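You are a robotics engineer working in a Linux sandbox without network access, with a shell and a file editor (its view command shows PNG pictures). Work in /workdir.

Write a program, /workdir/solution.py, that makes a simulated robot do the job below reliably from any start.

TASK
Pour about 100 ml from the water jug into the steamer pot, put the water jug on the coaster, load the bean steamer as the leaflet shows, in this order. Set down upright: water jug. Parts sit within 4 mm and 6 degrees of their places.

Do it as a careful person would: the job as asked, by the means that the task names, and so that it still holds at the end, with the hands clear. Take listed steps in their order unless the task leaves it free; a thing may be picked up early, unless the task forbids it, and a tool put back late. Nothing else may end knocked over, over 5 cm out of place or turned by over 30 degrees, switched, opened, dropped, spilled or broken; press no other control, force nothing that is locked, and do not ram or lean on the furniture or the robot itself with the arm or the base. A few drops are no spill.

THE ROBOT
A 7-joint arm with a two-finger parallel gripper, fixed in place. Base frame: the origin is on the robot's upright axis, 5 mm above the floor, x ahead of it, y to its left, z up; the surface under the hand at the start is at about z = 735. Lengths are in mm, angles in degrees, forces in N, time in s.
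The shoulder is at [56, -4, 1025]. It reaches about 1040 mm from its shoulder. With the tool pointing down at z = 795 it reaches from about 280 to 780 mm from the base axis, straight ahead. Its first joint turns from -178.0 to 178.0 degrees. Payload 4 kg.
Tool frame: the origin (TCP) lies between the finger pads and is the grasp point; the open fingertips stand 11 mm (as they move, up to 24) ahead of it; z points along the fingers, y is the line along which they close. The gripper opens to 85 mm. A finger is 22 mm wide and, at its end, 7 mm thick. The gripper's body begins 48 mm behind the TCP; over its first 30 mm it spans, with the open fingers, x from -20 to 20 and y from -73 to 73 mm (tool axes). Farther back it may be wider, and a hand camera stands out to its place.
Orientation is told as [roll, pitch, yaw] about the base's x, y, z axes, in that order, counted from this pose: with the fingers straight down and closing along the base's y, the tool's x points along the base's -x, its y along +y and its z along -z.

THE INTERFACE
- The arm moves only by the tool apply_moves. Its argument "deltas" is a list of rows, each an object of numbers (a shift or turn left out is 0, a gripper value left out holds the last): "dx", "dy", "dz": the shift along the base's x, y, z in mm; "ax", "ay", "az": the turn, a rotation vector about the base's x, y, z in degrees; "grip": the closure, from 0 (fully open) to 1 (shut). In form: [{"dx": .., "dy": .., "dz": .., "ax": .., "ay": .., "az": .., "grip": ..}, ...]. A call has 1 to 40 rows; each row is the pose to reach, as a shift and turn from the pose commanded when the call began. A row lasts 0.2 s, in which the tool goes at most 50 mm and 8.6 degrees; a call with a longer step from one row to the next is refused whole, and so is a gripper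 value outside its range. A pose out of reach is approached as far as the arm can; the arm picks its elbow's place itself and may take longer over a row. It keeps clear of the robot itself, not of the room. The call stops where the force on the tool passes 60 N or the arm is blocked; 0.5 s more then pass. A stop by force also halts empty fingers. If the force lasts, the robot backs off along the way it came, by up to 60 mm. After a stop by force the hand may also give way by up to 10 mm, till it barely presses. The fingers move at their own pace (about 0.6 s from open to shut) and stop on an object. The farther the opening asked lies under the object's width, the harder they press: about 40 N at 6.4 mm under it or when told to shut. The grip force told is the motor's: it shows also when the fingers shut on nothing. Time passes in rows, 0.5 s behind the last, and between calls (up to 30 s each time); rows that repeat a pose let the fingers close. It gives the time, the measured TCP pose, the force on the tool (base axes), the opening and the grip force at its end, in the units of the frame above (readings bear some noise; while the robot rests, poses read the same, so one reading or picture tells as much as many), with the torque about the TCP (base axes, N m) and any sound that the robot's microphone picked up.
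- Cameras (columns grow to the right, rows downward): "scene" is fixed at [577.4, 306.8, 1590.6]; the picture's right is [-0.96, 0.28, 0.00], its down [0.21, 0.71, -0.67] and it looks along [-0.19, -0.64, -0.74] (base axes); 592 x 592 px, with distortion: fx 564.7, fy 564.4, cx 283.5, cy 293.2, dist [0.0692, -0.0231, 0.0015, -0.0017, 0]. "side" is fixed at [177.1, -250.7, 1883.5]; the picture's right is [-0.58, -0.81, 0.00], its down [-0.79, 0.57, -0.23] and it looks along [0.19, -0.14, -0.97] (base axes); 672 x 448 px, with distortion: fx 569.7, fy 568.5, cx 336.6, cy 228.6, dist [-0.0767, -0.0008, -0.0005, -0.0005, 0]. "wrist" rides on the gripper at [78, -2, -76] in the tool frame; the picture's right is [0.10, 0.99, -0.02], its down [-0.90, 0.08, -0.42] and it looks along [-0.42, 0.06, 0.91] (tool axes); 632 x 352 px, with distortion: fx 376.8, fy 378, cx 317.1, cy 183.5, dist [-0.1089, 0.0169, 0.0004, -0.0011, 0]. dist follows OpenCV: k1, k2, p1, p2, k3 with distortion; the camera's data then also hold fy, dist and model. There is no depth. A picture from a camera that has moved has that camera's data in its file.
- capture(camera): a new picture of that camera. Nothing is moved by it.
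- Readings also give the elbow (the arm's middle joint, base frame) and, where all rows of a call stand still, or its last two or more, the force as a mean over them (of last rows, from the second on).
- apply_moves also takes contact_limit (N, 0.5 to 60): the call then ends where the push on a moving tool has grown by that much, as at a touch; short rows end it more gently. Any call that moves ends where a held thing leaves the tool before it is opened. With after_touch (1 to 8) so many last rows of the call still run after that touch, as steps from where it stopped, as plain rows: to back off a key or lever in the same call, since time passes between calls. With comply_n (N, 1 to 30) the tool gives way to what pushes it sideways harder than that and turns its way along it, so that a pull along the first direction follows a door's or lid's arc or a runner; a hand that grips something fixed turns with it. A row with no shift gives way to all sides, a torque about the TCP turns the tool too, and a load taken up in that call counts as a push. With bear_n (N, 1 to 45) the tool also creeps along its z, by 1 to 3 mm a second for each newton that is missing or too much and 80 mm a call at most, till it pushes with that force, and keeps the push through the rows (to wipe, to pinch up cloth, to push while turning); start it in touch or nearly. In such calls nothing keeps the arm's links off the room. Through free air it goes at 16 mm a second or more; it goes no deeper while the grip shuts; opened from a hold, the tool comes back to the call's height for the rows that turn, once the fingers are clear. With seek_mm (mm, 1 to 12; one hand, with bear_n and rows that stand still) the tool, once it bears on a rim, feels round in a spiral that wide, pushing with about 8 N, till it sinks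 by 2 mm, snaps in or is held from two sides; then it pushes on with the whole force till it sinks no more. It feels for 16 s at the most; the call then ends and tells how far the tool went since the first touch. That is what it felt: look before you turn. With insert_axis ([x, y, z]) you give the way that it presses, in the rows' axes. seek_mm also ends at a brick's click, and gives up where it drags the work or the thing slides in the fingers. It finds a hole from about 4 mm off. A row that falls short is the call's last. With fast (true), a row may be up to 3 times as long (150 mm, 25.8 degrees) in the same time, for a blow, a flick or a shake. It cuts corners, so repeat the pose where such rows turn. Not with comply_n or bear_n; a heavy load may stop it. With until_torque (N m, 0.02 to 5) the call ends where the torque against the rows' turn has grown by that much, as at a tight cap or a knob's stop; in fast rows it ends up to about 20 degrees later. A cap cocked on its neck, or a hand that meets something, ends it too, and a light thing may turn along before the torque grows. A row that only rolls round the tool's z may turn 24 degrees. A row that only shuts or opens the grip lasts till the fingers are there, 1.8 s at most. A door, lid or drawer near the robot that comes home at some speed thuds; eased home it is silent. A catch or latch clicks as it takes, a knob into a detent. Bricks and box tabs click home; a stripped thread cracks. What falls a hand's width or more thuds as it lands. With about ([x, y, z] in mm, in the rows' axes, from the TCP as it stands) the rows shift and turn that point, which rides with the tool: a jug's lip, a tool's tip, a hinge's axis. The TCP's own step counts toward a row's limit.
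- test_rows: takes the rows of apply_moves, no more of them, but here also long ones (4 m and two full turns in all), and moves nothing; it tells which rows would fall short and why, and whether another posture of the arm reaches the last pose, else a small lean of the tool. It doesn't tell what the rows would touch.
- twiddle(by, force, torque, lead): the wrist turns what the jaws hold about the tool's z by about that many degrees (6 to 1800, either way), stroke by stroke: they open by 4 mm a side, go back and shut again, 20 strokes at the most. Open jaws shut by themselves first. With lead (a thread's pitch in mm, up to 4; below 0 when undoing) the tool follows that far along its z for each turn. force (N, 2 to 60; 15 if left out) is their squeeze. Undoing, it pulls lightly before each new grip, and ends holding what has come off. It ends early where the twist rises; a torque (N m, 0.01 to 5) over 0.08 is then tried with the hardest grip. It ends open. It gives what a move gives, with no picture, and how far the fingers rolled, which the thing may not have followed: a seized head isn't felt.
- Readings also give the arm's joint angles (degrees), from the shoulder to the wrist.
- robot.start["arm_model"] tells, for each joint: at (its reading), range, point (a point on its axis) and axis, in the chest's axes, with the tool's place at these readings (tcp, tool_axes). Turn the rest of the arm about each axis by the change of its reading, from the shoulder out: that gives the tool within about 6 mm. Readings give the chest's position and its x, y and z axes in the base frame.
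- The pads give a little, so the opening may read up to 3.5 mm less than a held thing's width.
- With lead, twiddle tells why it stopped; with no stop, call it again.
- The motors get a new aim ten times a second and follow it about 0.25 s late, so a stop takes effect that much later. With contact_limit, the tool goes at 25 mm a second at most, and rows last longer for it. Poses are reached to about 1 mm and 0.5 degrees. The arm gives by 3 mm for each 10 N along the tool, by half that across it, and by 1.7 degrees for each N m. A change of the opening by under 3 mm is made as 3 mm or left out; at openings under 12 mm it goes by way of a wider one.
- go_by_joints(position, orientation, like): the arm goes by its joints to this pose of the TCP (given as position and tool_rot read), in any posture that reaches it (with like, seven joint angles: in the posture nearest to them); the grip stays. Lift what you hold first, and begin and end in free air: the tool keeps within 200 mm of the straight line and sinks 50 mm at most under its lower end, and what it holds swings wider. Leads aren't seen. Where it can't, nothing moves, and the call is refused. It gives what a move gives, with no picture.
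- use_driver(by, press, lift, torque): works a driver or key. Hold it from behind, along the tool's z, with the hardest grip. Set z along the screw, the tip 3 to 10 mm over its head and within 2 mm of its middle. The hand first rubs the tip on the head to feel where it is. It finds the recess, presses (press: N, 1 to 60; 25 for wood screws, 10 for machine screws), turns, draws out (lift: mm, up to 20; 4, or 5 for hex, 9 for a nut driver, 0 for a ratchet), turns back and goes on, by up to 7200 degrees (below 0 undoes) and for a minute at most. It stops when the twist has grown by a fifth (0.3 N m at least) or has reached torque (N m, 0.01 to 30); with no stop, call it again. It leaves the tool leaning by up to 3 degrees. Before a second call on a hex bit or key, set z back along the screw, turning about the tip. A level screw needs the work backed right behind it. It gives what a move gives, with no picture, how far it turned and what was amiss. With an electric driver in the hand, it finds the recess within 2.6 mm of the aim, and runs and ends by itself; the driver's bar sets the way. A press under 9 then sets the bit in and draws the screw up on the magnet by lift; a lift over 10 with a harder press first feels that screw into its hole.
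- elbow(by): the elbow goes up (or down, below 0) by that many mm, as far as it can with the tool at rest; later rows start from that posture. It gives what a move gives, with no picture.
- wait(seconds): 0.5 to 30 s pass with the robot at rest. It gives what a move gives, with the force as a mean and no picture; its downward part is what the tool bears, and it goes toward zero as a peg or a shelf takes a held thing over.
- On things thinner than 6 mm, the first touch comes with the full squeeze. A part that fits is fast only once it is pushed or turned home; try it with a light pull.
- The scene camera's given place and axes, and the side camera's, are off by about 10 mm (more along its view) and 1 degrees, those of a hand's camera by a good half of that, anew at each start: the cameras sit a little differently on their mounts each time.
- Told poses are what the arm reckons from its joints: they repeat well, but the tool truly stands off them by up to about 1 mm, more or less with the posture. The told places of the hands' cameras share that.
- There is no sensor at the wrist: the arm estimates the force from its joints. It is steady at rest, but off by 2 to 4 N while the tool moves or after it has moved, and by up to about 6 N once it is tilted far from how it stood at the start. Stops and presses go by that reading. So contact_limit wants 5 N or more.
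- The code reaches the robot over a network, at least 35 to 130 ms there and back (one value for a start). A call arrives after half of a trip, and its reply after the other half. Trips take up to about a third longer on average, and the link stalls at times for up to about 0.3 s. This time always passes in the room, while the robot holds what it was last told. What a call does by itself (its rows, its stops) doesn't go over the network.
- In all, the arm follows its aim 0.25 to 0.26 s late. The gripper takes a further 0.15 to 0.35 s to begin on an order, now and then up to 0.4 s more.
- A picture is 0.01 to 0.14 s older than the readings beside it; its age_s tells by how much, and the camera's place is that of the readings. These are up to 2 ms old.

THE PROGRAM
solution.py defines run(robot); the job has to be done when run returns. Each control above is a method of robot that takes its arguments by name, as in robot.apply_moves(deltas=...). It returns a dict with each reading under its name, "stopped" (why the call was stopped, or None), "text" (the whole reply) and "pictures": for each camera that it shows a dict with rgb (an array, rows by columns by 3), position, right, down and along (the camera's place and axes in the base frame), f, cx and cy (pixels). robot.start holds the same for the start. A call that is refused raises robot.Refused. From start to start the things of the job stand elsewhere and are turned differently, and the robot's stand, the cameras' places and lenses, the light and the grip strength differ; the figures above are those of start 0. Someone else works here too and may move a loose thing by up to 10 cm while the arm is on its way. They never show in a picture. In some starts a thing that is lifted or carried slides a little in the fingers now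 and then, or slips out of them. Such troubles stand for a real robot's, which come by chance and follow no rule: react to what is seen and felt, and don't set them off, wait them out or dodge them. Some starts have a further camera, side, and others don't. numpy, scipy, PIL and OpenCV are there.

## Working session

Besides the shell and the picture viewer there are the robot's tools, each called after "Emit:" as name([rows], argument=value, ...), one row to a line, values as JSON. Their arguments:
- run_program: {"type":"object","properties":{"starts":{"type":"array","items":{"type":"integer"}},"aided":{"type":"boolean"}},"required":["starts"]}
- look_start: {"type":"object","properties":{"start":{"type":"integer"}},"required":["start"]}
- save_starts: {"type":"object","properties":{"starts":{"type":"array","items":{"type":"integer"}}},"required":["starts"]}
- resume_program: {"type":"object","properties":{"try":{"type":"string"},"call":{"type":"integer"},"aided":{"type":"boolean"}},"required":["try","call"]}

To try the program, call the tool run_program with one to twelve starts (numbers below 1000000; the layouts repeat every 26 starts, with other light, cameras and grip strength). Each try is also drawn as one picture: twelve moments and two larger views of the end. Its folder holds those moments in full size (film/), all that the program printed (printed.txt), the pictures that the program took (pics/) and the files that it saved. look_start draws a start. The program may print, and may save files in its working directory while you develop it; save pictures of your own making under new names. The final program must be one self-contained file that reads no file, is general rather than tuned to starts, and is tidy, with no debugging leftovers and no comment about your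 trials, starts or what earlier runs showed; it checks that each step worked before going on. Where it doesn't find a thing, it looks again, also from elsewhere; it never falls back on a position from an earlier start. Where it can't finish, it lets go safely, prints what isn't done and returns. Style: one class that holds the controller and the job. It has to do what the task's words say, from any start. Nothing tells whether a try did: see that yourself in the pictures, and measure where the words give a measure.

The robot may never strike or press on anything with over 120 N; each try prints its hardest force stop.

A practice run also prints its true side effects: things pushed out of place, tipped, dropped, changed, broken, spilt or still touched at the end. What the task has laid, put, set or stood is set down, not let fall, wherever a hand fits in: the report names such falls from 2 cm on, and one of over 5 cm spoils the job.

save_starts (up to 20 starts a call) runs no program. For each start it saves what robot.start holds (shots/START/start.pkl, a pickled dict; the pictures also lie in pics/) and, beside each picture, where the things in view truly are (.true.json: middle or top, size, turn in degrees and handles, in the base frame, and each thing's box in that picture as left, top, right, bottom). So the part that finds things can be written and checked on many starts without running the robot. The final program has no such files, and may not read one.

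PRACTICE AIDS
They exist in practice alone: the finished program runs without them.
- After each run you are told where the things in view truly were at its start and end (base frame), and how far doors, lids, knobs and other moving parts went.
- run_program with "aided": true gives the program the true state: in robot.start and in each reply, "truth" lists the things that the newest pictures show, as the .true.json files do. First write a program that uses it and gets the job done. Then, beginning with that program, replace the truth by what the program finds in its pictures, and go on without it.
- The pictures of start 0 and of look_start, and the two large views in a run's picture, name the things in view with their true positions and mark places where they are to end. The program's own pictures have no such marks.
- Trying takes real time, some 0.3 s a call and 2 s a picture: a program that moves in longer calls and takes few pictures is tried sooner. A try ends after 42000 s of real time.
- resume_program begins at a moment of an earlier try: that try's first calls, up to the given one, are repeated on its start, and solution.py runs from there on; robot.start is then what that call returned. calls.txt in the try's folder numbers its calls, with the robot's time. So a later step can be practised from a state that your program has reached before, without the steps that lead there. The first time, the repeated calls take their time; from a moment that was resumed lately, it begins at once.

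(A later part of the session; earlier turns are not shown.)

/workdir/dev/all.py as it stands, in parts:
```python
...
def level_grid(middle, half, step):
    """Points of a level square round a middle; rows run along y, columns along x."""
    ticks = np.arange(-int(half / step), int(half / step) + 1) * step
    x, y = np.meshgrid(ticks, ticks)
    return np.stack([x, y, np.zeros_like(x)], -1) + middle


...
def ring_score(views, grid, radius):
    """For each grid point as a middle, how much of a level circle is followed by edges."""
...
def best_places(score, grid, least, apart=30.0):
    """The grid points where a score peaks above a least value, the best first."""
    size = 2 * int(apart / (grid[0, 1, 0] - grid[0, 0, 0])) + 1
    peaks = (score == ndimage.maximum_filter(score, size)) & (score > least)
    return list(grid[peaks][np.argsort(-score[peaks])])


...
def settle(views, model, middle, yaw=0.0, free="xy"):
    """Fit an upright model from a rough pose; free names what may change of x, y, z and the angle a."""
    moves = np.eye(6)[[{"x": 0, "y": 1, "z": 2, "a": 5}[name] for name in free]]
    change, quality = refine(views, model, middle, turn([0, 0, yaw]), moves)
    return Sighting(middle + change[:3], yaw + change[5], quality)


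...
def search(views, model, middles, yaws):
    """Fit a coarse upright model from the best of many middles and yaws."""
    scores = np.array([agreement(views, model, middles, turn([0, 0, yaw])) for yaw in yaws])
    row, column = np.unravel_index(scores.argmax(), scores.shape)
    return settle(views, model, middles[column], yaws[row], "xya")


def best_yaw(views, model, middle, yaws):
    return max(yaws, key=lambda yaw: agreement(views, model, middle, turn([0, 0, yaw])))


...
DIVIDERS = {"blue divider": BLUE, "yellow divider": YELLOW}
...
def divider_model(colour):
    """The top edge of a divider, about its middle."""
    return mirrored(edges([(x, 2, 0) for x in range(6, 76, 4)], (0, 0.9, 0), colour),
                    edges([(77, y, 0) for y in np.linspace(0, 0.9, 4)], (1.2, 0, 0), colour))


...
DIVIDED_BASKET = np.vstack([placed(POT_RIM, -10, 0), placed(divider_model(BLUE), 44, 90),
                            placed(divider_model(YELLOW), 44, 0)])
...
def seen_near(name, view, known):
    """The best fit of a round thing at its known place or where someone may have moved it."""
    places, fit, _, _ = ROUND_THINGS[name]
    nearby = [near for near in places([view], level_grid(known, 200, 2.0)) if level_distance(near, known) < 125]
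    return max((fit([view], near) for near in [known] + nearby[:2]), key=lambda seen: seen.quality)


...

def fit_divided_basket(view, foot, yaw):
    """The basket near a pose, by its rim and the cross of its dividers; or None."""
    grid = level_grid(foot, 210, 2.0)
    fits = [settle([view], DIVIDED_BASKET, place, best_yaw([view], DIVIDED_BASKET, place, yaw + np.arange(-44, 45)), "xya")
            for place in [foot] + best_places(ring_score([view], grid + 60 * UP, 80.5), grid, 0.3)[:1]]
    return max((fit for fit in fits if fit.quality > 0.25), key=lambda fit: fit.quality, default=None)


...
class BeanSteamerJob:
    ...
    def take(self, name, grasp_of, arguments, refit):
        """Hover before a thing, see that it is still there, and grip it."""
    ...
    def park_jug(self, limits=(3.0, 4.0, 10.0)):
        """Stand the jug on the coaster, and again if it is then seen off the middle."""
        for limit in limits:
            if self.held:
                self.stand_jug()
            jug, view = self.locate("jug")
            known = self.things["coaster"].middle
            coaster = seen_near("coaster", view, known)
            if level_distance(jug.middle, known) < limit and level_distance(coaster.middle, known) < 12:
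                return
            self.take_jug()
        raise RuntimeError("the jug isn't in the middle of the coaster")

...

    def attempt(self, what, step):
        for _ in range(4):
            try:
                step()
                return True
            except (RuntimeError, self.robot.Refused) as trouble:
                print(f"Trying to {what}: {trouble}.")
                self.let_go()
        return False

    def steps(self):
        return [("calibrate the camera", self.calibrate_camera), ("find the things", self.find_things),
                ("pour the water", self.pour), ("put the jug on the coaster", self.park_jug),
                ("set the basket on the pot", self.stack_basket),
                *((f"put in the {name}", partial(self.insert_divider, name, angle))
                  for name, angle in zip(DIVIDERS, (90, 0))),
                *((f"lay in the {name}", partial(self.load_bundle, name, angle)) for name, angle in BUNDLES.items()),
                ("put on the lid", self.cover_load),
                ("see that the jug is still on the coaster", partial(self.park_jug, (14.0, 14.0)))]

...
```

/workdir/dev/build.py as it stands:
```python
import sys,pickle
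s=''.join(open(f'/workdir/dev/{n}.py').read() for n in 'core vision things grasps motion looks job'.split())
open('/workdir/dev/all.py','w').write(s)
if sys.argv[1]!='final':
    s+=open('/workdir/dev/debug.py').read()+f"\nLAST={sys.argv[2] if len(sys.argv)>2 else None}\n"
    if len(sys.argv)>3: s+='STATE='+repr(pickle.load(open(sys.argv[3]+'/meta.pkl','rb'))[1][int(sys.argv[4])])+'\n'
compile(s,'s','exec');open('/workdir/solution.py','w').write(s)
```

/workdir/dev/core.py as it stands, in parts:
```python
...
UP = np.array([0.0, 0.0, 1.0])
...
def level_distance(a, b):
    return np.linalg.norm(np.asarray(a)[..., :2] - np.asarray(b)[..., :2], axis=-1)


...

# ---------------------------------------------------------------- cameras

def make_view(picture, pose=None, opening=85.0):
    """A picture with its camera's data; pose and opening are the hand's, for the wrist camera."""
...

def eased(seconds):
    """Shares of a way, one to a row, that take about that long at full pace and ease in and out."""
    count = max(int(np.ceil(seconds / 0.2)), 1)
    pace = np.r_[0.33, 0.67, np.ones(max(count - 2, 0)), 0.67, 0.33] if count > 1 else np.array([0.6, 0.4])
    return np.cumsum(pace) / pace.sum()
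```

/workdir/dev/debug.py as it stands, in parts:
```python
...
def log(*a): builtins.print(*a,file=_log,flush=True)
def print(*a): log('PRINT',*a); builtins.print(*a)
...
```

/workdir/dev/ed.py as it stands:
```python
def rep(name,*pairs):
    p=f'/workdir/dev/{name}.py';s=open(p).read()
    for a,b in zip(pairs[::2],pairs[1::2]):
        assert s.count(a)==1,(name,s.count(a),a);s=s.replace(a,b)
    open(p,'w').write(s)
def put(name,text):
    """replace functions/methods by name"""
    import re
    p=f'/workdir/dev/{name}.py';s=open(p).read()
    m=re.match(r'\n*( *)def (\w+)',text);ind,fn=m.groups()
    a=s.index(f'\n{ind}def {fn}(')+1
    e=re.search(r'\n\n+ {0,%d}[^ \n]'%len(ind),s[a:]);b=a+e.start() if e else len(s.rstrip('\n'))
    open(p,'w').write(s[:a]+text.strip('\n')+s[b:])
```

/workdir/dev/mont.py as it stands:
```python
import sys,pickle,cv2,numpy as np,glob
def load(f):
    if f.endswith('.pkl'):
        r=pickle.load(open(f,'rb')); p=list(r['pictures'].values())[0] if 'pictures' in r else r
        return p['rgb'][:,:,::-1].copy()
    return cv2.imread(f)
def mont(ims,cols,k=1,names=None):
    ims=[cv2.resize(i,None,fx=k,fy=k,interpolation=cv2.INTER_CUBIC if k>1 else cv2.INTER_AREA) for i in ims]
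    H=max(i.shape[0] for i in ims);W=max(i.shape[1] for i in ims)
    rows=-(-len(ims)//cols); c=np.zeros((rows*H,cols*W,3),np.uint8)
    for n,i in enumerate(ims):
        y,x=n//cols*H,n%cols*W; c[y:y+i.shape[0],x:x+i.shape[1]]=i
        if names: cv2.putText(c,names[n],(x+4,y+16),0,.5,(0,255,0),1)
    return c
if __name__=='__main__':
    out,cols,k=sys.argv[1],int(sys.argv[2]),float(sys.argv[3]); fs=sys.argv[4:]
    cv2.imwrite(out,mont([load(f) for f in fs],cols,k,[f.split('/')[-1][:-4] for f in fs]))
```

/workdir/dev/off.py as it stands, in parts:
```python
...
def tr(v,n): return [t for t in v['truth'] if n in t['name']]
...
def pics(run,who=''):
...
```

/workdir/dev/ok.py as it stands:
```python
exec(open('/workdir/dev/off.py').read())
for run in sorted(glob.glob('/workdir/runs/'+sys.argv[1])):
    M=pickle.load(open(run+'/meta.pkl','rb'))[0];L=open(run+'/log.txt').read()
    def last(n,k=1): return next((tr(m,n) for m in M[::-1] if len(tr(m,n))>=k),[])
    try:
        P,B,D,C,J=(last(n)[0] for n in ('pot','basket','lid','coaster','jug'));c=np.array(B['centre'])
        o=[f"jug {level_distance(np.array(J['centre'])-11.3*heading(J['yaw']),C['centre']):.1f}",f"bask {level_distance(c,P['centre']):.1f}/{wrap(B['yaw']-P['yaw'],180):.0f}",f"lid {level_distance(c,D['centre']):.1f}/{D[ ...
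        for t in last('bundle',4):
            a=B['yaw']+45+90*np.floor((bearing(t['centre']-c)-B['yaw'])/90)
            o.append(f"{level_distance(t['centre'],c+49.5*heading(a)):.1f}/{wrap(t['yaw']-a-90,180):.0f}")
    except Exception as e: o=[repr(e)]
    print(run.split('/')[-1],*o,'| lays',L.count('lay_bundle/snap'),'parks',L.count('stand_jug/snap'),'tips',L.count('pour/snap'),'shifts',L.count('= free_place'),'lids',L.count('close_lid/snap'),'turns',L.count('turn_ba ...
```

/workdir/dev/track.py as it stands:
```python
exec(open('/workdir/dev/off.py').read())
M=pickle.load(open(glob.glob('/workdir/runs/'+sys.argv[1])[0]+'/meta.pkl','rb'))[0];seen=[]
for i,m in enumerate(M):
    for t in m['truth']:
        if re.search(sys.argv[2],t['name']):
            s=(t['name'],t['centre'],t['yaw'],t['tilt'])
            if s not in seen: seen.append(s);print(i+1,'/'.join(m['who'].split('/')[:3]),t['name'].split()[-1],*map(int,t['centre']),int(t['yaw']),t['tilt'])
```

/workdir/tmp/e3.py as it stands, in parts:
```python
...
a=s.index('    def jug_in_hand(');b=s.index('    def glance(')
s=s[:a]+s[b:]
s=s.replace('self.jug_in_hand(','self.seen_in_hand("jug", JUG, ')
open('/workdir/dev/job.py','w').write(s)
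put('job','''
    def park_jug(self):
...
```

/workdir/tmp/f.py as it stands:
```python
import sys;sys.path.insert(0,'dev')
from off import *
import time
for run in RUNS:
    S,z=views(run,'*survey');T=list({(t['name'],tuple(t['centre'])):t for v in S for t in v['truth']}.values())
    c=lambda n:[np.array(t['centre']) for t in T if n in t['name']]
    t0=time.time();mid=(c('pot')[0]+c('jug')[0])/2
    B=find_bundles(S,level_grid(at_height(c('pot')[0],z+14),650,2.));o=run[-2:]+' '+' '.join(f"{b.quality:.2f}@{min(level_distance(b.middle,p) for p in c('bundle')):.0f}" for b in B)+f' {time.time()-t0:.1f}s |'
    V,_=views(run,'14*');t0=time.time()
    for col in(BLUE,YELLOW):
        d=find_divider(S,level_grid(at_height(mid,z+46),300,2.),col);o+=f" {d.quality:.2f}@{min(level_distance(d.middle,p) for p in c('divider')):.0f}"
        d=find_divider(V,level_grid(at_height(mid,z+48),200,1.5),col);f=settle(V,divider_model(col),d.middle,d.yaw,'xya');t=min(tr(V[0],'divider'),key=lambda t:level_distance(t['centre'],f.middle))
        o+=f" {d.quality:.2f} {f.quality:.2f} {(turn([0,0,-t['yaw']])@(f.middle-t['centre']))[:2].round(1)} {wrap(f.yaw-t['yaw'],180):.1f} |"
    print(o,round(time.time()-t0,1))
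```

```bash
cd /workdir; for f in core vision things grasps motion looks job; do awk -v f=$f 'length>120{print f":"NR": "$0}' dev/$f.py; done; python3 - <<'E'
import ast,re
s=open('/workdir/dev/all.py').read();t=ast.parse(s)
names=[n.name for n in ast.walk(t) if isinstance(n,ast.FunctionDef)]+[x.id for n in t.body if isinstance(n,ast.Assign) for g in n.targets for x in ast.walk(g) if isinstance(x,ast.Name)]
print([n for n in names if len(re.findall(r'\b'+n+r'\b',s))<2])
for f in ast.walk(t):
    if isinstance(f,ast.FunctionDef):
        used={x.id for x in ast.walk(f) if isinstance(x,ast.Name) and isinstance(x.ctx,ast.Load)}
        st={x.id for x in ast.walk(f) if isinstance(x,ast.Name) and isinstance(x.ctx,ast.Store)}|{a.arg for a in f.args.args}
        if st-used-{'_','self'}: print(f.name,st-used-{'_','self'})
E
```

```text
things:326:     fits = [settle([view], DIVIDED_BASKET, place, best_yaw([view], DIVIDED_BASKET, place, yaw + np.arange(-44, 45)), "xya")
grasps:60:     """How opened fingers leave a thing. From a handle they go level and sink a little, so that it can't hang on them."""
job:5:         """The arguments of the best grasp of a bundle. With the lean needed in the basket, only those fit for loading."""
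job:244:             there = there._replace(position=goal.middle + 4 * UP + swing @ (self.position - middle), axes=swing @ self.axes)
job:293:         self.take(name, divider_grasp, arguments, partial(confirmed, model=divider_model(DIVIDERS[name]), thing=divider))
['__init__']
```

```bash
cd /workdir; cat > tmp/e.py <<'E'
exec(open('dev/ed.py').read())
put('things','''def fit_divided_basket(view, foot, yaw):
    """The basket near a pose, by its rim and the cross of its dividers; or None."""
    grid, yaws = level_grid(foot, 210, 2.0), yaw + np.arange(-44, 45)
    fits = [settle([view], DIVIDED_BASKET, place, best_yaw([view], DIVIDED_BASKET, place, yaws), "xya")
            for place in [foot] + best_places(ring_score([view], grid + 60 * UP, 80.5), grid, 0.3)[:1]]
    return max((fit for fit in fits if fit.quality > 0.25), key=lambda fit: fit.quality, default=None)
''')
rep('grasps',"How opened fingers leave a thing. From a handle they go level and sink a little, so that it can't hang on them.","How opened fingers leave a thing. From a handle they go level and sink a little, lest it hang on them.")
rep('job',"The arguments of the best grasp of a bundle. With the lean needed in the basket, only those fit for loading.","The arguments of the best grasp of a bundle; given the lean needed in the basket, of one fit for loading.",
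"""            there = there._replace(position=goal.middle + 4 * UP + swing @ (self.position - middle), axes=swing @ self.axes)
""","""            there = there._replace(position=goal.middle + 4 * UP + swing @ (self.position - middle),
                                   axes=swing @ self.axes)
""",
"""        self.take(name, divider_grasp, arguments, partial(confirmed, model=divider_model(DIVIDERS[name]), thing=divider))
""","""        self.take(name, divider_grasp, arguments,
                  partial(confirmed, model=divider_model(DIVIDERS[name]), thing=divider))
""")
s=open('dev/core.py').read()
i=s.index('\n\ndef eased(');e=s[i:];s=s[:i]
k=s.index('\n\n# ---------------------------------------------------------------- cameras')
s='''"""Pours water from the jug into the steamer pot, stands the jug on its coaster and loads the bean steamer.

Things are found with the wrist camera, by fitting models of their outlines to its pictures. The camera is first
calibrated on the holes in the basket's floor. Lengths are in millimetres and angles in degrees, in the base frame.
The "middle" of a round thing is that of its foot, and the middle of a divider is that of its top edge.
"""
'''+s[:k]+e+s[k:]
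open('dev/core.py','w').write(s)
E
python3 tmp/e.py; python3 dev/build.py dev; awk 'length>120' dev/all.py; grep -n "def eased" -B6 -A10 dev/all.py; grep -n "the basket's holes$" -B5 dev/all.py
```

```text
75-
76-def pose_of(reading):
77-    rotation = Rotation.from_euler("xyz", reading["tool_rot"], degrees=True).as_matrix()
78-    return np.array(reading["position"], float), rotation @ TOOL_DOWN
79-
80-
81:def eased(seconds):
82-    """Shares of a way, one to a row, that take about that long at full pace and ease in and out."""
83-    count = max(int(np.ceil(seconds / 0.2)), 1)
84-    pace = np.r_[0.33, 0.67, np.ones(max(count - 2, 0)), 0.67, 0.33] if count > 1 else np.array([0.6, 0.4])
85-    return np.cumsum(pace) / pace.sum()
86-
87-
88-# ---------------------------------------------------------------- cameras
89-
90-def make_view(picture, pose=None, opening=85.0):
91-    """A picture with its camera's data; pose and opening are the hand's, for the wrist camera."""
135-    flat = np.resize(flat, (-(-count // 1024), 1024, 2))
136-    values = cv2.remap(image, flat, None, cv2.INTER_LINEAR)
137-    return values.reshape((-1,) + image.shape[2:])[:count].reshape(pixels.shape[:-1] + image.shape[2:])
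138-
139-
140:# ---------------------------------------------------------------- the basket's holes
```

Emit:
run_program(starts=[159,187,162,163,165,166,167,168], aided=true)

```text
start 159: the program ran to its end; ended at 841 s after 476 calls; force stops 0; side effects: none; picture: runs/032_start159/film.png
truly, at the start (base frame, mm): water jug middle [601.0, -478.0, 792.0], turned -134.0 degrees; steamer pot middle [586.0, -84.0, 779.0], turned -106.0 degrees; coaster middle [428.0, -425.0, 747.0], turned -116.0 degrees; steamer basket middle [591.0, 134.0, 774.0], turned -92.0 degrees; steamer lid middle [596.0, 319.0, 773.0], turned -94.0 degrees; steamer divider middle [531.0, -289.0, 772.0], turned 164.0 degrees; steamer divider middle [520.0, -329.0, 772.0], turned 151.0 degrees; green bean bundle middle [488.0, -383.0, 756.0], turned -26.0 degrees; green bean bundle middle [516.0, -594.0, 756.0], turned -18.0 degrees; green bean bundle middle [431.0, -75.0, 756.0], turned -67.0 degrees; green bean bundle middle [684.0, -355.0, 756.0], turned -74.0 degrees
truly, at the end (base frame, mm): water jug middle [416.0, -424.0, 798.0], turned 176.0 degrees; steamer pot middle [585.0, -86.0, 779.0], turned -106.0 degrees; coaster middle [429.0, -425.0, 747.0], turned -116.0 degrees; steamer basket middle [584.0, -88.0, 834.0], turned -106.0 degrees; steamer lid middle [585.0, -89.0, 886.0], turned -134.0 degrees; steamer divider middle [585.0, -87.0, 828.0], turned -106.0 degrees; steamer divider middle [585.0, -88.0, 828.0], turned 164.0 degrees; green bean bundle middle [608.0, -131.0, 820.0], turned 28.0 degrees; green bean bundle middle [626.0, -64.0, 820.0], turned 119.0 degrees; green bean bundle middle [560.0, -45.0, 820.0], turned 29.0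 degrees; green bean bundle middle [541.0, -111.0, 820.0], turned 119.0 degrees; small cutting board middle [536.0, -270.0, 755.0], turned -106.0 degrees
The water is poured, the jug is on the coaster and the steamer is loaded.

start 187: the program ran to its end; ended at 831 s after 433 calls; force stops 0; side effects: none; picture: runs/032_start187/film.png
truly, at the start (base frame, mm): water jug middle [207.0, -800.0, 780.0], turned -165.0 degrees; steamer pot middle [427.0, -464.0, 768.0], turned -114.0 degrees; coaster middle [107.0, -687.0, 736.0], turned -141.0 degrees; steamer basket middle [545.0, -301.0, 763.0], turned -126.0 degrees; steamer lid middle [700.0, -169.0, 761.0], turned -121.0 degrees; steamer divider middle [262.0, -607.0, 761.0], turned -41.0 degrees; steamer divider middle [227.0, -630.0, 761.0], turned 123.0 degrees; green bean bundle middle [47.0, -609.0, 744.0], turned 79.0 degrees; green bean bundle middle [-13.0, -713.0, 744.0], turned -106.0 degrees; green bean bundle middle [343.0, -798.0, 744.0], turned 146.0 degrees; green bean bundle middle [152.0, -647.0, 744.0], turned 142.0 degrees
truly, at the end (base frame, mm): water jug middle [95.0, -687.0, 786.0], turned 180.0 degrees; steamer pot middle [427.0, -464.0, 768.0], turned -114.0 degrees; coaster middle [107.0, -687.0, 736.0], turned -141.0 degrees; steamer basket middle [429.0, -464.0, 823.0], turned -114.0 degrees; steamer lid middle [430.0, -465.0, 874.0], turned -158.0 degrees; steamer divider middle [429.0, -465.0, 817.0], turned -114.0 degrees; steamer divider middle [429.0, -464.0, 817.0], turned 156.0 degrees; green bean bundle middle [447.0, -510.0, 808.0], turned -159.0 degrees; green bean bundle middle [411.0, -418.0, 808.0], turned 22.0 degrees; green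 bean bundle middle [475.0, -447.0, 808.0], turned 111.0 degrees; green bean bundle middle [381.0, -482.0, 808.0], turned 112.0 degrees; small cutting board middle [279.0, -596.0, 744.0], turned -147.0 degrees
The water is poured, the jug is on the coaster and the steamer is loaded.

start 162: the program ran to its end; ended at 855 s after 481 calls; force stops 0; side effects: none; picture: runs/032_start162/film.png
truly, at the start (base frame, mm): water jug middle [614.0, -503.0, 789.0], turned -152.0 degrees; steamer pot middle [564.0, -84.0, 776.0], turned -117.0 degrees; coaster middle [429.0, -461.0, 744.0], turned -87.0 degrees; steamer basket middle [616.0, 120.0, 771.0], turned -94.0 degrees; steamer lid middle [634.0, 339.0, 770.0], turned -90.0 degrees; steamer divider middle [567.0, -314.0, 769.0], turned 172.0 degrees; steamer divider middle [561.0, -355.0, 769.0], turned 172.0 degrees; green bean bundle middle [380.0, -420.0, 757.0], turned -19.0 degrees; green bean bundle middle [351.0, -294.0, 753.0], turned -108.0 degrees; green bean bundle middle [661.0, -272.0, 761.0], turned -25.0 degrees; green bean bundle middle [718.0, -355.0, 753.0], turned -160.0 degrees; small cutting board middle [570.0, -294.0, 752.0], turned -98.0 degrees
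truly, at the end (base frame, mm): water jug middle [417.0, -463.0, 795.0], turned -177.0 degrees; steamer pot middle [565.0, -85.0, 776.0], turned -117.0 degrees; coaster middle [430.0, -461.0, 744.0], turned -87.0 degrees; steamer basket middle [565.0, -84.0, 831.0], turned -115.0 degrees; steamer lid middle [567.0, -84.0, 883.0], turned -130.0 degrees; steamer divider middle [566.0, -83.0, 826.0], turned -115.0 degrees; steamer divider middle [566.0, -84.0, 826.0], turned 155.0 degrees; green bean bundle middle [549.0, -40.0, 817.0], turned 18.0 degrees; green bean bundle middle [581.0, -132.0, 817.0], turned 19.0 degrees; green bean bundle middle [517.0, -101.0, 817.0], turned -72.0 degrees; green bean bundle middle [611.0, -69.0, 817.0], turned -71.0 degrees; small cutting board middle [570.0, -294.0, 752.0], turned -98.0 degrees
The water is poured, the jug is on the coaster and the steamer is loaded.

start 163: the program ran to its end; ended at 749 s after 424 calls; force stops 0; side effects: none; picture: runs/032_start163/film.png
truly, at the start (base frame, mm): water jug middle [611.0, -493.0, 787.0], turned -124.0 degrees; steamer pot middle [581.0, -99.0, 775.0], turned -88.0 degrees; coaster middle [467.0, -472.0, 743.0], turned -125.0 degrees; steamer basket middle [607.0, 111.0, 770.0], turned -113.0 degrees; steamer lid middle [677.0, 318.0, 768.0], turned -124.0 degrees; steamer divider middle [534.0, -325.0, 768.0], turned 169.0 degrees; steamer divider middle [535.0, -368.0, 768.0], turned 170.0 degrees; green bean bundle middle [380.0, -228.0, 751.0], turned 23.0 degrees; green bean bundle middle [528.0, -563.0, 751.0], turned -95.0 degrees; green bean bundle middle [611.0, -283.0, 759.0], turned 24.0 degrees; green bean bundle middle [702.0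, -271.0, 751.0], turned -37.0 degrees
truly, at the end (base frame, mm): water jug middle [458.0, -473.0, 793.0], turned -163.0 degrees; steamer pot middle [581.0, -99.0, 775.0], turned -88.0 degrees; coaster middle [473.0, -473.0, 743.0], turned -127.0 degrees; steamer basket middle [581.0, -98.0, 830.0], turned -88.0 degrees; steamer lid middle [582.0, -98.0, 881.0], turned -161.0 degrees; steamer divider middle [581.0, -97.0, 824.0], turned 92.0 degrees; steamer divider middle [581.0, -98.0, 824.0], turned -178.0 degrees; green bean bundle middle [546.0, -134.0, 815.0], turned -43.0 degrees; green bean bundle middle [617.0, -63.0, 815.0], turned -43.0 degrees; green bean bundle middle [546.0, -64.0, 815.0], turned 47.0 degrees; green bean bundle middle [617.0, -132.0, 815.0], turned 47.0 degrees; small cutting board middle [551.0, -308.0, 751.0], turned -116.0 degrees
The water is poured, the jug is on the coaster and the steamer is loaded.

start 165: the program ran to its end; ended at 848 s after 468 calls; force stops 0; side effects: none; picture: runs/032_start165/film.png
truly, at the start (base frame, mm): water jug middle [629.0, -515.0, 789.0], turned -98.0 degrees; steamer pot middle [592.0, -118.0, 776.0], turned -92.0 degrees; coaster middle [494.0, -465.0, 744.0], turned -108.0 degrees; steamer basket middle [635.0, 76.0, 771.0], turned -109.0 degrees; steamer lid middle [625.0, 316.0, 770.0], turned -121.0 degrees; steamer divider middle [550.0, -316.0, 769.0], turned 166.0 degrees; steamer divider middle [540.0, -357.0, 769.0], turned 166.0 degrees; green bean bundle middle [563.0, -515.0, 753.0], turned -131.0 degrees; green bean bundle middle [378.0, -272.0, 753.0], turned -44.0 degrees; green bean bundle middle [390.0, -443.0, 753.0], turned -167.0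 degrees; green bean bundle middle [737.0, -402.0, 753.0], turned 126.0 degrees; small cutting board middle [554.0, -297.0, 752.0], turned -104.0 degrees
truly, at the end (base frame, mm): 
The water is poured, the jug is on the coaster and the steamer is loaded.

start 166: the program ran to its end; ended at 767 s after 414 calls; force stops 0; side effects: none; picture: runs/032_start166/film.png
truly, at the start (base frame, mm): water jug middle [728.0, -204.0, 787.0], turned -98.0 degrees; steamer pot middle [602.0, 160.0, 775.0], turned -99.0 degrees; coaster middle [623.0, -227.0, 743.0], turned -65.0 degrees; steamer basket middle [616.0, 362.0, 770.0], turned -83.0 degrees; steamer lid middle [558.0, 589.0, 768.0], turned -102.0 degrees; steamer divider middle [664.0, -50.0, 768.0], turned 177.0 degrees; steamer divider middle [667.0, -103.0, 768.0], turned -169.0 degrees; green bean bundle middle [540.0, -218.0, 751.0], turned -67.0 degrees; green bean bundle middle [629.0, 1.0, 759.0], turned -110.0 degrees; green bean bundle middle [553.0, 18.0, 759.0], turned -174.0 degrees; green bean bundle middle [859.0, -93.0, 751.0], turned 11.0 degrees
truly, at the end (base frame, mm): water jug middle [614.0, -234.0, 793.0], turned -147.0 degrees; steamer pot middle [602.0, 160.0, 775.0], turned -99.0 degrees; coaster middle [623.0, -227.0, 743.0], turned -65.0 degrees; steamer basket middle [603.0, 162.0, 830.0], turned -99.0 degrees; steamer lid middle [601.0, 161.0, 881.0], turned -137.0 degrees; steamer divider middle [603.0, 162.0, 824.0], turned -99.0 degrees; steamer divider middle [603.0, 162.0, 824.0], turned 171.0 degrees; green bean bundle middle [562.0, 132.0, 815.0], turned 126.0 degrees; green bean bundle middle [632.0, 123.0, 815.0], turned 36.0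 degrees; green bean bundle middle [573.0, 202.0, 815.0], turned -144.0 degrees; green bean bundle middle [641.0, 190.0, 815.0], turned -54.0 degrees; small cutting board middle [654.0, -30.0, 751.0], turned -80.0 degrees
The water is poured, the jug is on the coaster and the steamer is loaded.

start 167: the program ran to its end; ended at 983 s after 545 calls; force stops 0; side effects: none; picture: runs/032_start167/film.png
truly, at the start (base frame, mm): water jug middle [657.0, -286.0, 788.0], turned -90.0 degrees; steamer pot middle [678.0, 123.0, 775.0], turned -109.0 degrees; coaster middle [508.0, -289.0, 743.0], turned -86.0 degrees; steamer basket middle [662.0, 305.0, 770.0], turned -106.0 degrees; steamer lid middle [708.0, 524.0, 769.0], turned -113.0 degrees; steamer divider middle [603.0, -82.0, 768.0], turned 176.0 degrees; steamer divider middle [603.0, -135.0, 768.0], turned 172.0 degrees; green bean bundle middle [427.0, -161.0, 752.0], turned 99.0 degrees; green bean bundle middle [783.0, -318.0, 752.0], turned 97.0 degrees; green bean bundle middle [423.0, -290.0, 752.0], turned -24.0 degrees; green bean bundle middle [637.0, -33.0, 760.0], turned -132.0 degrees
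truly, at the end (base frame, mm): water jug middle [498.0, -293.0, 794.0], turned -168.0 degrees; steamer pot middle [677.0, 123.0, 775.0], turned -109.0 degrees; coaster middle [510.0, -289.0, 743.0], turned -86.0 degrees; steamer basket middle [679.0, 125.0, 830.0], turned -109.0 degrees; steamer lid middle [678.0, 124.0, 882.0], turned -141.0 degrees; steamer divider middle [679.0, 124.0, 824.0], turned -109.0 degrees; steamer divider middle [679.0, 125.0, 824.0], turned 161.0 degrees; green bean bundle middle [656.0, 170.0, 816.0], turned -154.0 degrees; green bean bundle middle [635.0, 104.0, 816.0], turned 116.0 degrees; green bean bundle middle [701.0, 80.0, 816.0], turned 26.0 degrees; green bean bundle middle [723.0, 147.0, 816.0], turned 116.0 degrees; small cutting board middle [611.0, -74.0, 751.0], turned -98.0 degrees
Trying to set the basket on the pot: it slipped out of the fingers.
Trying to set the basket on the pot: the basket didn't sink into the pot.
The water is poured, the jug is on the coaster and the steamer is loaded.

start 168: the program ran to its end; ended at 790 s after 442 calls; force stops 0; side effects: none; picture: runs/032_start168/film.png
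truly, at the start (base frame, mm): water jug middle [637.0, -487.0, 784.0], turned -91.0 degrees; steamer pot middle [630.0, -86.0, 772.0], turned -85.0 degrees; coaster middle [496.0, -454.0, 740.0], turned -84.0 degrees; steamer basket middle [604.0, 102.0, 767.0], turned -86.0 degrees; steamer lid middle [639.0, 340.0, 765.0], turned -84.0 degrees; steamer divider middle [558.0, -300.0, 765.0], turned -175.0 degrees; steamer divider middle [562.0, -342.0, 765.0], turned -175.0 degrees; green bean bundle middle [463.0, -223.0, 756.0], turned -13.0 degrees; green bean bundle middle [774.0, -345.0, 748.0], turned -10.0 degrees; green bean bundle middle [343.0, -246.0, 748.0], turned -100.0 degrees; green bean bundle middle [684.0, -225.0, 748.0], turned -1.0 degrees; small cutting board middle [556.0, -280.0, 748.0], turned -85.0 degrees
truly, at the end (base frame, mm): water jug middle [485.0, -457.0, 790.0], turned -161.0 degrees; steamer pot middle [630.0, -86.0, 772.0], turned -85.0 degrees; coaster middle [496.0, -454.0, 740.0], turned -84.0 degrees; steamer basket middle [631.0, -85.0, 827.0], turned -85.0 degrees; steamer lid middle [632.0, -86.0, 878.0], turned -122.0 degrees; steamer divider middle [631.0, -85.0, 821.0], turned 95.0 degrees; steamer divider middle [631.0, -85.0, 821.0], turned -175.0 degrees; green bean bundle middle [600.0, -124.0, 812.0], turned -40.0 degrees; green bean bundle middle [669.0, -117.0, 812.0], turned 51.0 degrees; green bean bundle middle [592.0, -53.0, 812.0], turned -130.0 degrees; green bean bundle middle [663.0, -48.0, 812.0], turned -40.0 degrees; small cutting board middle [556.0, -280.0, 748.0], turned -85.0 degrees
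The water is poured, the jug is on the coaster and the steamer is loaded.
```

```bash
cd /workdir; python3 dev/ok.py '032*'; grep -n "===== 4" -A140 runs/032_start167/log.txt | grep -E "  = |=====|lower|release|PRINT|STOP" | cut -c1-200 | head -50; tail -12 runs/032_start165/log.txt | cut -c1-200
```

```text
032_start159 jug 1.7 bask 2.2/0 lid 1.4/0 beans 0.3/-1 1.3/0 0.3/0 1.0/0 | lays 5 parks 1 tips 1 shifts 2 lids 1 turns 0
032_start162 jug 2.2 bask 1.0/2 lid 2.0/0 beans 2.7/-2 1.8/-1 1.5/-2 2.0/-1 | lays 4 parks 1 tips 1 shifts 1 lids 2 turns 0
032_start163 jug 5.3 bask 1.0/0 lid 1.0/0 beans 1.3/0 2.5/0 1.2/0 0.3/0 | lays 4 parks 2 tips 1 shifts 0 lids 1 turns 0
032_start165 jug 0.9 bask 1.4/0 lid 434.3/0 beans 0.3/0 1.1/-1 2.1/-1 1.2/0 | lays 4 parks 1 tips 1 shifts 2 lids 1 turns 0
032_start166 jug 1.0 bask 2.2/0 lid 2.2/0 beans 1.3/0 1.1/0 0.9/0 2.3/0 | lays 4 parks 1 tips 1 shifts 1 lids 1 turns 0
032_start167 jug 1.9 bask 2.8/0 lid 1.4/0 beans 1.4/0 0.9/0 0.6/0 0.6/0 | lays 4 parks 2 tips 1 shifts 2 lids 1 turns 0
032_start168 jug 0.7 bask 1.4/0 lid 1.4/0 beans 1.4/0 0.2/1 1.1/0 0.9/0 | lays 4 parks 1 tips 1 shifts 1 lids 1 turns 0
032_start187 jug 0.7 bask 2.0/0 lid 1.4/0 beans 0.3/0 0.3/1 0.8/0 1.8/1 | lays 4 parks 1 tips 1 shifts 2 lids 1 turns 0
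319:===== 4 set the basket on the pot call 231
323-  = inspect_round fit_basket None 
324-  = inspect_round pot (<[676.8 123.7 740.6] 161.3 q0.58>, view) err [-1.2  0.7  0.6] 0.3 tilt 0
325-  = choose first bundle (180, 10, 8) 
326-  = choose second bundle (180, 0, 0) 
327-  = choose third bundle (180, 0, 0) 
328-  = choose fourth bundle (180, 0, 0) 
333-  = inspect_basket fit_basket <[661.3 304.6 740.6] 163.7 q1.00> 
334-  = inspect_basket basket (<[661.3 304.6 740.6] 163.7 q1.00>, view) err [-0.7 -0.4  0.6] -0.3 tilt 0
335-  = choose basket (-45, -90, 0) 
341-  = take fit_basket <[662.  305.  740.6] 163.7 q0.98> 
345-  = take basket None <[662.  305.  740.6] 163.7 q0.98>err [0.  0.  0.6] -0.3 tilt 0
347-#248 stack_basket/travel/glide t 460.2 [623.7, 376.0, 886.0] [0.3, -0.2, -151.4] F [1.9, 0.1, -0.5] w 0.0 52.9 q [31, 61, -8, 35, 7, 83, -7] STOP stopped in row 6: the held thing left the tool; th
348-PRINT Trying to set the basket on the pot: it slipped out of the fingers.
354-  = inspect_round fit_basket None 
355-  = inspect_round pot (<[676.7 123.6 740.6] 161.3 q0.57>, view) err [-1.3  0.6  0.6] 0.3 tilt 0
356-  = choose first bundle (180, 10, 8) 
357-  = choose second bundle (180, 0, 0) 
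358-  = choose third bundle (180, 0, 0) 
359-  = choose fourth bundle (180, 0, 0) 
363-  = inspect_basket fit_basket <[648.  321.9 740.6] 170.1 q1.00> 
364-  = inspect_basket basket (<[648.  321.9 740.6] 170.1 q1.00>, view) err [-1.  -0.1  0.6] 0.1 tilt 0
369-  = inspect_basket fit_basket <[647.9 322.1 740.6] 170.1 q1.00> 
370-  = inspect_basket basket (<[647.9 322.1 740.6] 170.1 q1.00>, view) err [-1.1  0.1  0.6] 0.1 tilt 0
371-  = choose basket (-45, -90, 0) 
377-  = take fit_basket <[648.4 322.2 740.6] 170.1 q0.98> 
381-  = take basket None <[648.4 322.2 740.6] 170.1 q0.98>err [-0.6  0.2  0.6] 0.1 tilt 0
387-  = INHAND SLID basket [-0.6 -0.9  3.3] tilt 0
390-  = INHAND SLID basket [-0.5 -1.5  2.7] tilt 0
392-#277 stack_basket/lower/feel/glide t 503.4 [640.5, 195.2, 863.3] [0.9, 0.2, -153.4] F [0.5, 0.5, -5.6] w 4.0 69.6 q [16, 50, -5, 63, 5, 66, 4] STOP stopped in row 11: the force on the tool changed
393-#278 stack_basket/lower/feel/glide t 504.8 [640.3, 195.4, 869.0] [0.9, 0.3, -153.4] F [1.2, 0.1, -7.2] w 4.0 69.5 q [16, 49, -5, 62, 5, 67, 4]   
394-#279 stack_basket/lower/feel/glide t 506.9 [640.4, 195.3, 863.5] [0.8, -0.1, -153.4] F [-0.2, -0.1, -4.8] w 4.0 68.9 q [16, 50, -5, 62, 5, 67, 4] STOP stopped in row 8: the force on the tool chang
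395-  = lower  6.07 
396-PRINT Trying to set the basket on the pot: the basket didn't sink into the pot.
401-#284 let_go/set_down/lower/feel/glide t 521.6 [601.7, 388.0, 805.1] [0.4, 0.1, -144.9] F [1.5, -1.0, -6.0] w 3.2 69.2 q [33, 62, -5, 48, 6, 69, -3] STOP stopped in row 21: the force on the tool ch
402-#285 let_go/set_down/lower/feel/glide t 522.9 [601.6, 387.9, 810.6] [0.0, 0.4, -144.8] F [0.9, -0.3, -6.9] w 3.2 68.8 q [33, 61, -6, 48, 5, 69, -3]   
403-#286 let_go/set_down/lower/feel/glide t 525.0 [601.7, 387.7, 804.9] [0.4, 0.2, -144.8] F [2.1, -0.7, -5.4] w 3.2 68.9 q [33, 62, -5, 48, 6, 69, -3] STOP stopped in row 8: the force on the tool cha
404-  = lower  9.50 
405-#287 let_go/set_down/release/set_opening t 526.2 [601.9, 387.7, 805.3] [-0.1, 0.2, -144.8] F [1.4, -0.8, -0.9] w 22.0 0.1 q [33, 62, -6, 48, 5, 69, -3]   
406-#288 let_go/set_down/release/withdraw/glide t 528.9 [601.5, 387.4, 865.5] [-0.1, 0.2, -144.8] F [1.0, -0.2, -1.1] w 22.0 0.1 q [33, 58, -6, 44, 5, 77, -2]   
412-  = inspect_round fit_basket None 
413-  = inspect_round pot (<[676.4 124.  740.6] 161.3 q0.57>, view) err [-0.6  1.   0.6] 0.3 tilt 0
414-  = choose first bundle (180, 10, 8) 
415-  = choose second bundle (180, 0, 0) 
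416-  = choose third bundle (180, 0, 0) 
417-  = choose fourth bundle (180, 0, 0) 
421-  = inspect_basket fit_basket <[646.9 322.6 740.6] 163.9 q1.00> 
422-  = inspect_basket basket (<[646.9 322.6 740.6] 163.9 q1.00>, view) err [-1.1 -0.4  0.6] -0.1 tilt 0
423-  = choose basket (-45, -90, 0) 
429-  = take fit_basket <[647.5 322.5 740.6] 163.9 q0.98> 
  = close_lid lean_of 0.62 
  = <genexpr> band_shift 0.00 
  = <genexpr> band_shift 0.50 
  = <genexpr> band_shift 1.00 
  = <genexpr> band_shift 1.12 
===== 12 see that the jug is still on the coaster call 465
#466 park_jug/locate/inspect_round/look/picture_from/travel/sweep t 846.9 [477.1, -453.5, 956.3] [-0.3, 30.4, 133.2] F [0.2, -0.3, 0.5] w 85.1 0.1 q [-42, 27, 7, 95, -10, 26, 10]   
#467 park_jug/locate/inspect_round/look/picture_from/travel/glide t 847.9 [476.5, -452.9, 936.1] [0.4, 30.3, 133.1] F [-0.1, 0.0, 2.1] w 85.1 0.1 q [-41, 29, 8, 97, -10, 23, 9]   
#468 PIC77 park_jug/locate/inspect_round/look/picture_from/snap
  = inspect_round jug (<[ 493.4 -465.8  747. ] 219.2 q0.46>, view) 
  = park_jug seen_near <[ 493.9 -465.3  741. ] 0.0 q0.32> 
PRINT The water is poured, the jug is on the coaster and the steamer is loaded.
```

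View /workdir/runs/032_start165/film.png

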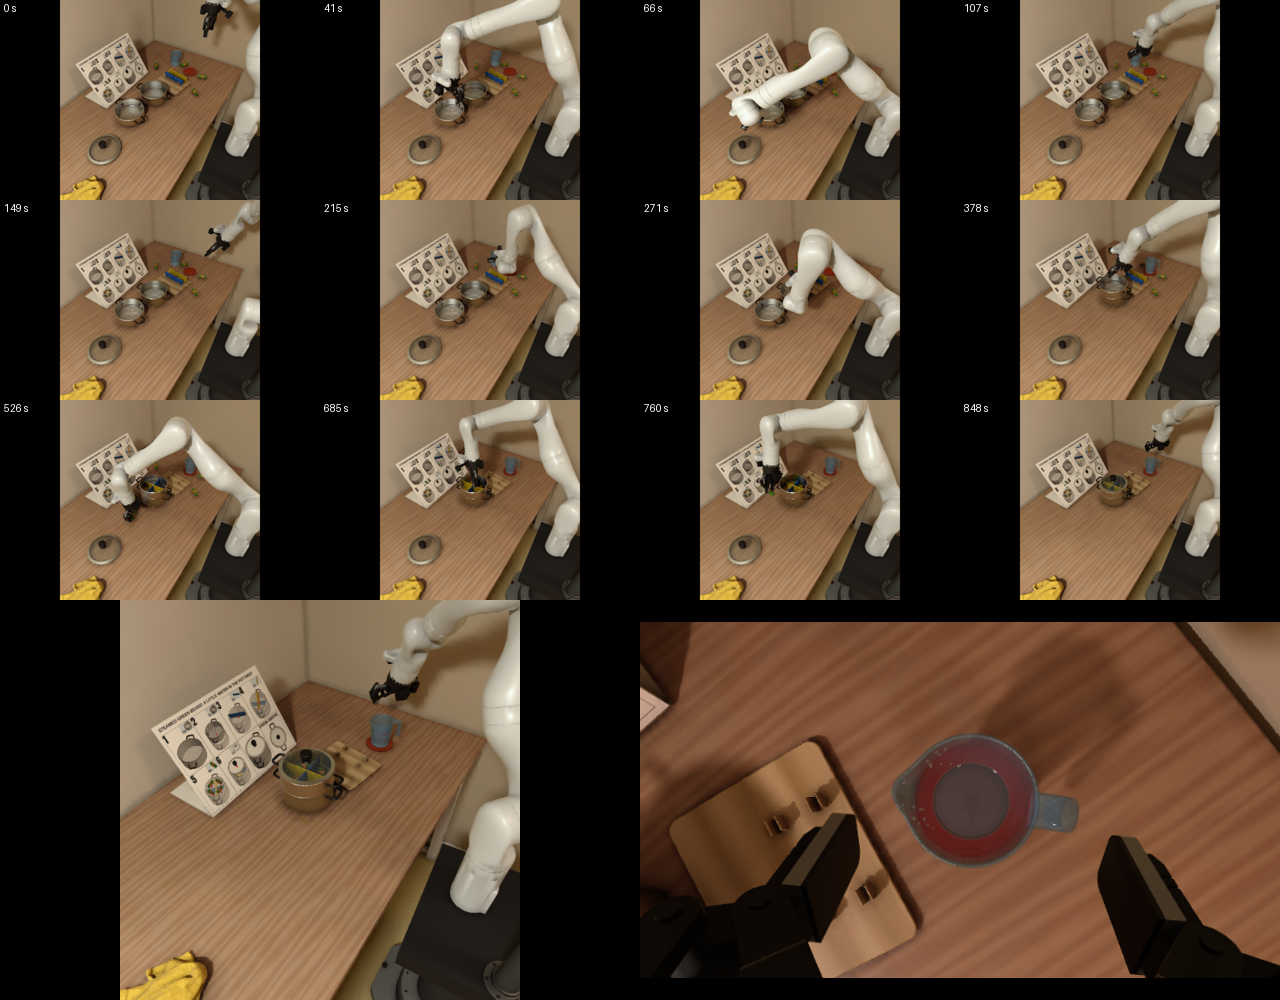

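```bash
cd /workdir; grep -n "===== 3" -A80 runs/032_start163/log.txt | grep -E "  = |=====|lower|release|take/set_op|take/feel" | cut -c1-170 | head -40; python3 dev/track.py 032_start163 'coaster'; for r in runs/03[12]*; do echo -n "$r "; python3 - $r <<'E'
import sys,re,numpy as np
L=open(sys.argv[1]+'/log.txt').read().split('===== 3')[1].split('===== 4')[0]
c=None;o=[]
for l in L.splitlines():
    m=re.search(r'<\[(.*?)\] (\S+) q',l)
    if not m: continue
    p=np.array(m[1].split(),float)
    if 'glance seen_near' in l: c=p;first=True
    if 'seen_in_hand' in l: z=p[2]-c[2]-41
    if 'inspect_round jug' in l and first:
        a=np.radians(float(m[2]));d=p-c;o.append((round(d[0]*np.cos(a)+d[1]*np.sin(a),1),round(-d[0]*np.sin(a)+d[1]*np.cos(a),1),round(z,1)));first=False
print(np.array(o).tolist(), re.findall(r'INHAND.*jug (.*)',L)[1::2], re.findall(r'= lower  (\S+)',L))
E
done
```

```text
217:===== 3 put the jug on the coaster call 146
221-  = INHAND SLID jug [-4.  -0.9 -2.6] tilt 1
222-  = glance seen_near <[ 467.2 -471.4  739.7] 0.0 q0.58> 
227-  = INHAND SLID jug [-4.6 -0.9 -2.7] tilt 1
228-  = seen_in_hand jug <[ 465.6 -468.2  779.8] -165.1 q0.37> 
230-#155 park_jug/stand_jug/lower/feel/glide t 277.9 [403.1, -483.3, 804.9] [-8.8, 65.5, 97.8] F [0.6, -1.5, 2.0] w 9.6 61.1 q [-37, 58, 3, 125, -31, -67, -8] STOP stoppe
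231-  = lower  1.65 
232-#156 park_jug/stand_jug/release/set_opening t 279.0 [402.7, -483.3, 804.8] [-7.7, 66.0, 98.9] F [0.5, -0.6, 1.9] w 18.8 0.0 q [-37, 58, 3, 125, -31, -68, -8]   
233-#157 park_jug/stand_jug/release/withdraw/glide t 281.4 [390.2, -442.9, 800.5] [-7.6, 65.9, 99.0] F [1.2, -2.3, 1.7] w 18.8 0.1 q [-33, 60, 2, 131, -34, -74, -12]   
241-  = inspect_round jug (<[ 471.1 -474.5  745.7] 192.5 q0.46>, view) err [-0.   0.1 -0.3] 0.5 tilt 0
242-  = park_jug seen_near <[ 469.5 -472.7  739.7] 0.0 q0.38> 
245-  = inspect_round jug (<[ 471.  -474.5  745.7] 192.5 q0.45>, view) err [-0.1  0.2 -0.3] 0.5 tilt 0
246-#167 park_jug/take_jug/grip_jug/take/set_opening t 299.4 [445.3, -438.4, 955.2] [-0.1, 20.5, 131.2] F [0.6, 0.0, 1.2] w 18.8 0.0 q [-48, 28, 1, 90, -1, 40, 0]   
254-#175 park_jug/take_jug/grip_jug/take/feel/glide t 315.8 [405.6, -476.5, 801.0] [-8.0, 65.8, 95.4] F [0.5, -2.0, 1.5] w 18.8 0.0 q [-34, 59, 2, 124, -38, -67, -7]   
255-#176 park_jug/take_jug/grip_jug/take/set_opening t 317.0 [405.4, -476.5, 802.1] [-8.0, 65.8, 95.3] F [0.5, -2.4, 1.3] w 10.0 60.7 q [-34, 58, 2, 124, -38, -67, -7]   
256-  = take jug None <[ 471.9 -476.   745.7] 192.5 q0.29>err [ 0.9 -1.4 -0.3] 0.5 tilt 0
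261-  = INHAND  jug [-2.5 -0.3 -0.5] tilt 1
262-  = glance seen_near <[ 470.1 -471.9  739.7] 0.0 q0.58> 
266-  = INHAND  jug [-2.5 -0.5 -0.2] tilt 2
267-  = seen_in_hand jug <[ 468.  -471.2  777.7] -163.3 q0.34> 
269-#185 park_jug/stand_jug/lower/feel/glide t 336.2 [400.7, -478.8, 804.5] [-9.8, 66.1, 97.2] F [1.1, -2.8, 1.5] w 10.0 60.9 q [-37, 59, 3, 127, -30, -70, -10] STOP stop
270-  = lower  -0.85 
271-#186 park_jug/stand_jug/release/set_opening t 337.4 [400.1, -478.1, 803.9] [-8.5, 65.7, 98.4] F [1.1, -1.6, 3.0] w 18.8 0.1 q [-37, 58, 3, 127, -31, -69, -9]   
272-#187 park_jug/stand_jug/release/withdraw/glide t 339.7 [387.7, -438.6, 799.8] [-8.5, 65.6, 98.4] F [1.1, -2.2, 2.5] w 18.8 0.0 q [-33, 60, 1, 132, -34, -75, -13]   
280-  = inspect_round jug (<[ 468.3 -469.5  745.7] 197.2 q0.47>, view) err [-0.5  0.2 -0.3] 0.2 tilt 0
281-  = park_jug seen_near <[ 473.3 -473.6  739.7] 0.0 q0.41> 
282-===== 4 set the basket on the pot call 194
286-  = inspect_round fit_basket None 
287-  = inspect_round pot (<[581.2 -98.8 739.7] 1.8 q0.58>, view) err [ 0.2  0.2 -0.3] -0.2 tilt 0
288-  = choose first bundle (180, 10, 0) 
289-  = choose second bundle (0, 0, 0) 
290-  = choose third bundle (180, 0, 0) 
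291-  = choose fourth bundle (0, 0, 0) 
296-  = inspect_basket fit_basket <[607.2 110.8 739.7] 156.6 q1.00> 
297-  = inspect_basket basket (<[607.2 110.8 739.7] 156.6 q1.00>, view) err [ 0.2 -0.2 -0.3] -0.4 tilt 0
1 calibrate_camera/survey/picture_from coaster 467 -472 743 -125 0
38 park_jug/locate/inspect_round coaster 470 -473 743 -126 0
43 park_jug/locate/inspect_round coaster 473 -473 743 -127 0
runs/031_start157 [[2.7, 4.6, -0.5]] ['[ 0.  -1.2 -0.4] tilt 1'] ['0.40']
runs/031_start158 [[1.8, 0.6, 1.3]] ['[-0.2  0.1  0.1] tilt 0'] ['1.21']
runs/031_start160 [[-2.7, 4.0, 0.0], [-3.8, 1.0, 2.3]] ['[-2.2  0.7 -3.1] tilt 2', '[ 0.1 -0.5 -1.1] tilt 1'] ['1.91', '2.33']
runs/031_start164 [[0.9, 2.1, 0.6]] ['[ 0.3 -0.8  1.5] tilt 1'] ['-0.10']
runs/031_start169 [[1.6, 1.3, -1.3]] ['[-0.1 -0.2 -0.3] tilt 1'] ['-1.74']
runs/031_start170 [[1.9, 2.8, 0.0]] ['[-0.7 -0.  -0.2] tilt 0'] ['0.35']
runs/031_start171 [[-2.8, 4.2, 1.1], [0.2, 2.1, 1.5]] ['[-1.2 -0.2 -1.2] tilt 1', '[ 0.6 -0.8  1.3] tilt 0'] ['2.10', '1.33']
runs/031_start182 [[-1.7, 6.1, 1.3], [2.4, 1.8, 0.2]] ['[-3.1 -0.4 -4.4] tilt 1', '[-0.4 -1.8  0.5] tilt 0'] ['2.17', '0.76']
runs/032_start159 [[1.7, 1.7, -2.3]] ['[-2.5  0.6 -0.8] tilt 1'] ['-1.85']
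runs/032_start162 [[1.4, 2.2, 1.1]] ['[ 0.3 -1.  -0.5] tilt 0'] ['0.01']
runs/032_start163 [[-3.1, 3.9, -0.9], [1.0, -2.8, -3.0]] ['[-4.6 -0.9 -2.7] tilt 1', '[-2.5 -0.5 -0.2] tilt 2'] ['1.65', '-0.85']
runs/032_start165 [[1.6, 0.9, 0.1]] ['[-0.4 -1.7  1.6] tilt 1'] ['-0.31']
runs/032_start166 [[1.9, 2.7, -1.2]] ['[ 0.4 -1.5  1.1] tilt 1'] ['-0.79']
runs/032_start167 [[-3.8, 4.5, 0.6], [1.0, 2.1, 0.9]] ['[-3.3 -0.9 -4.1] tilt 1', '[-0.5  0.3  0.1] tilt 0'] ['2.01', '-0.11']
runs/032_start168 [[1.4, 0.4, -1.6]] ['[ 0.8 -0.6  1.1] tilt 1'] ['-0.68']
runs/032_start187 [[0.9, -0.1, 0.7]] ['[ 0.2 -0.5  0.8] tilt 0'] ['0.69']
```

```bash
cd /workdir; cat > tmp/t.py <<'E'
exec(open('dev/off.py').read())
o=[]
for run in sorted(glob.glob('runs/0[23]*')):
    try: V=pics(run[5:],'^park_jug/locate')
    except Exception: continue
    for v in V:
        if not tr(v,'coaster'): continue
        s=seen_near('coaster',v,v['things']['coaster'].middle)
        o.append((round(float(s.quality),2),round(float(level_distance(s.middle,tr(v,'coaster')[0]['centre'])),1)))
o.sort();print(len(o),o[:14],sorted(o,key=lambda x:-x[1])[:8])
E
python3 tmp/t.py
```

```text
74 [(0.25, 0.5), (0.26, 1.0), (0.26, 1.8), (0.26, 2.1), (0.26, 5.3), (0.26, 6.7), (0.27, 0.8), (0.27, 1.3), (0.27, 2.7), (0.27, 5.0), (0.28, 0.3), (0.28, 0.4), (0.28, 0.5), (0.28, 1.8)] [(0.26, 6.7), (0.3, 5.8), (0.28, 5.5), (0.26, 5.3), (0.27, 5.0), (0.32, 4.9), (0.32, 4.4), (0.31, 3.6)]
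```

```bash
cd /workdir; cat > tmp/e.py <<'E'
exec(open('dev/ed.py').read())
rep('job','''            known = self.things["coaster"].middle
            coaster = seen_near("coaster", view, known)
''','''            coaster = seen_near("coaster", view, self.things["coaster"].middle)
            if coaster.quality > 0.35:
                self.things["coaster"] = coaster
            known = self.things["coaster"].middle
''','''    def attempt(self, what, step):
        for _ in range(4):''','''    def attempt(self, what, step):
        """Try a step till it works, a few times at the most. Tells whether it did."""
        for _ in range(6):''','''    def steps(self):
''','''    def steps(self):
        """The job, as what each step is for and the call that does it."""
''')
E
python3 tmp/e.py; python3 dev/build.py dev
```

```text
(no output)
```

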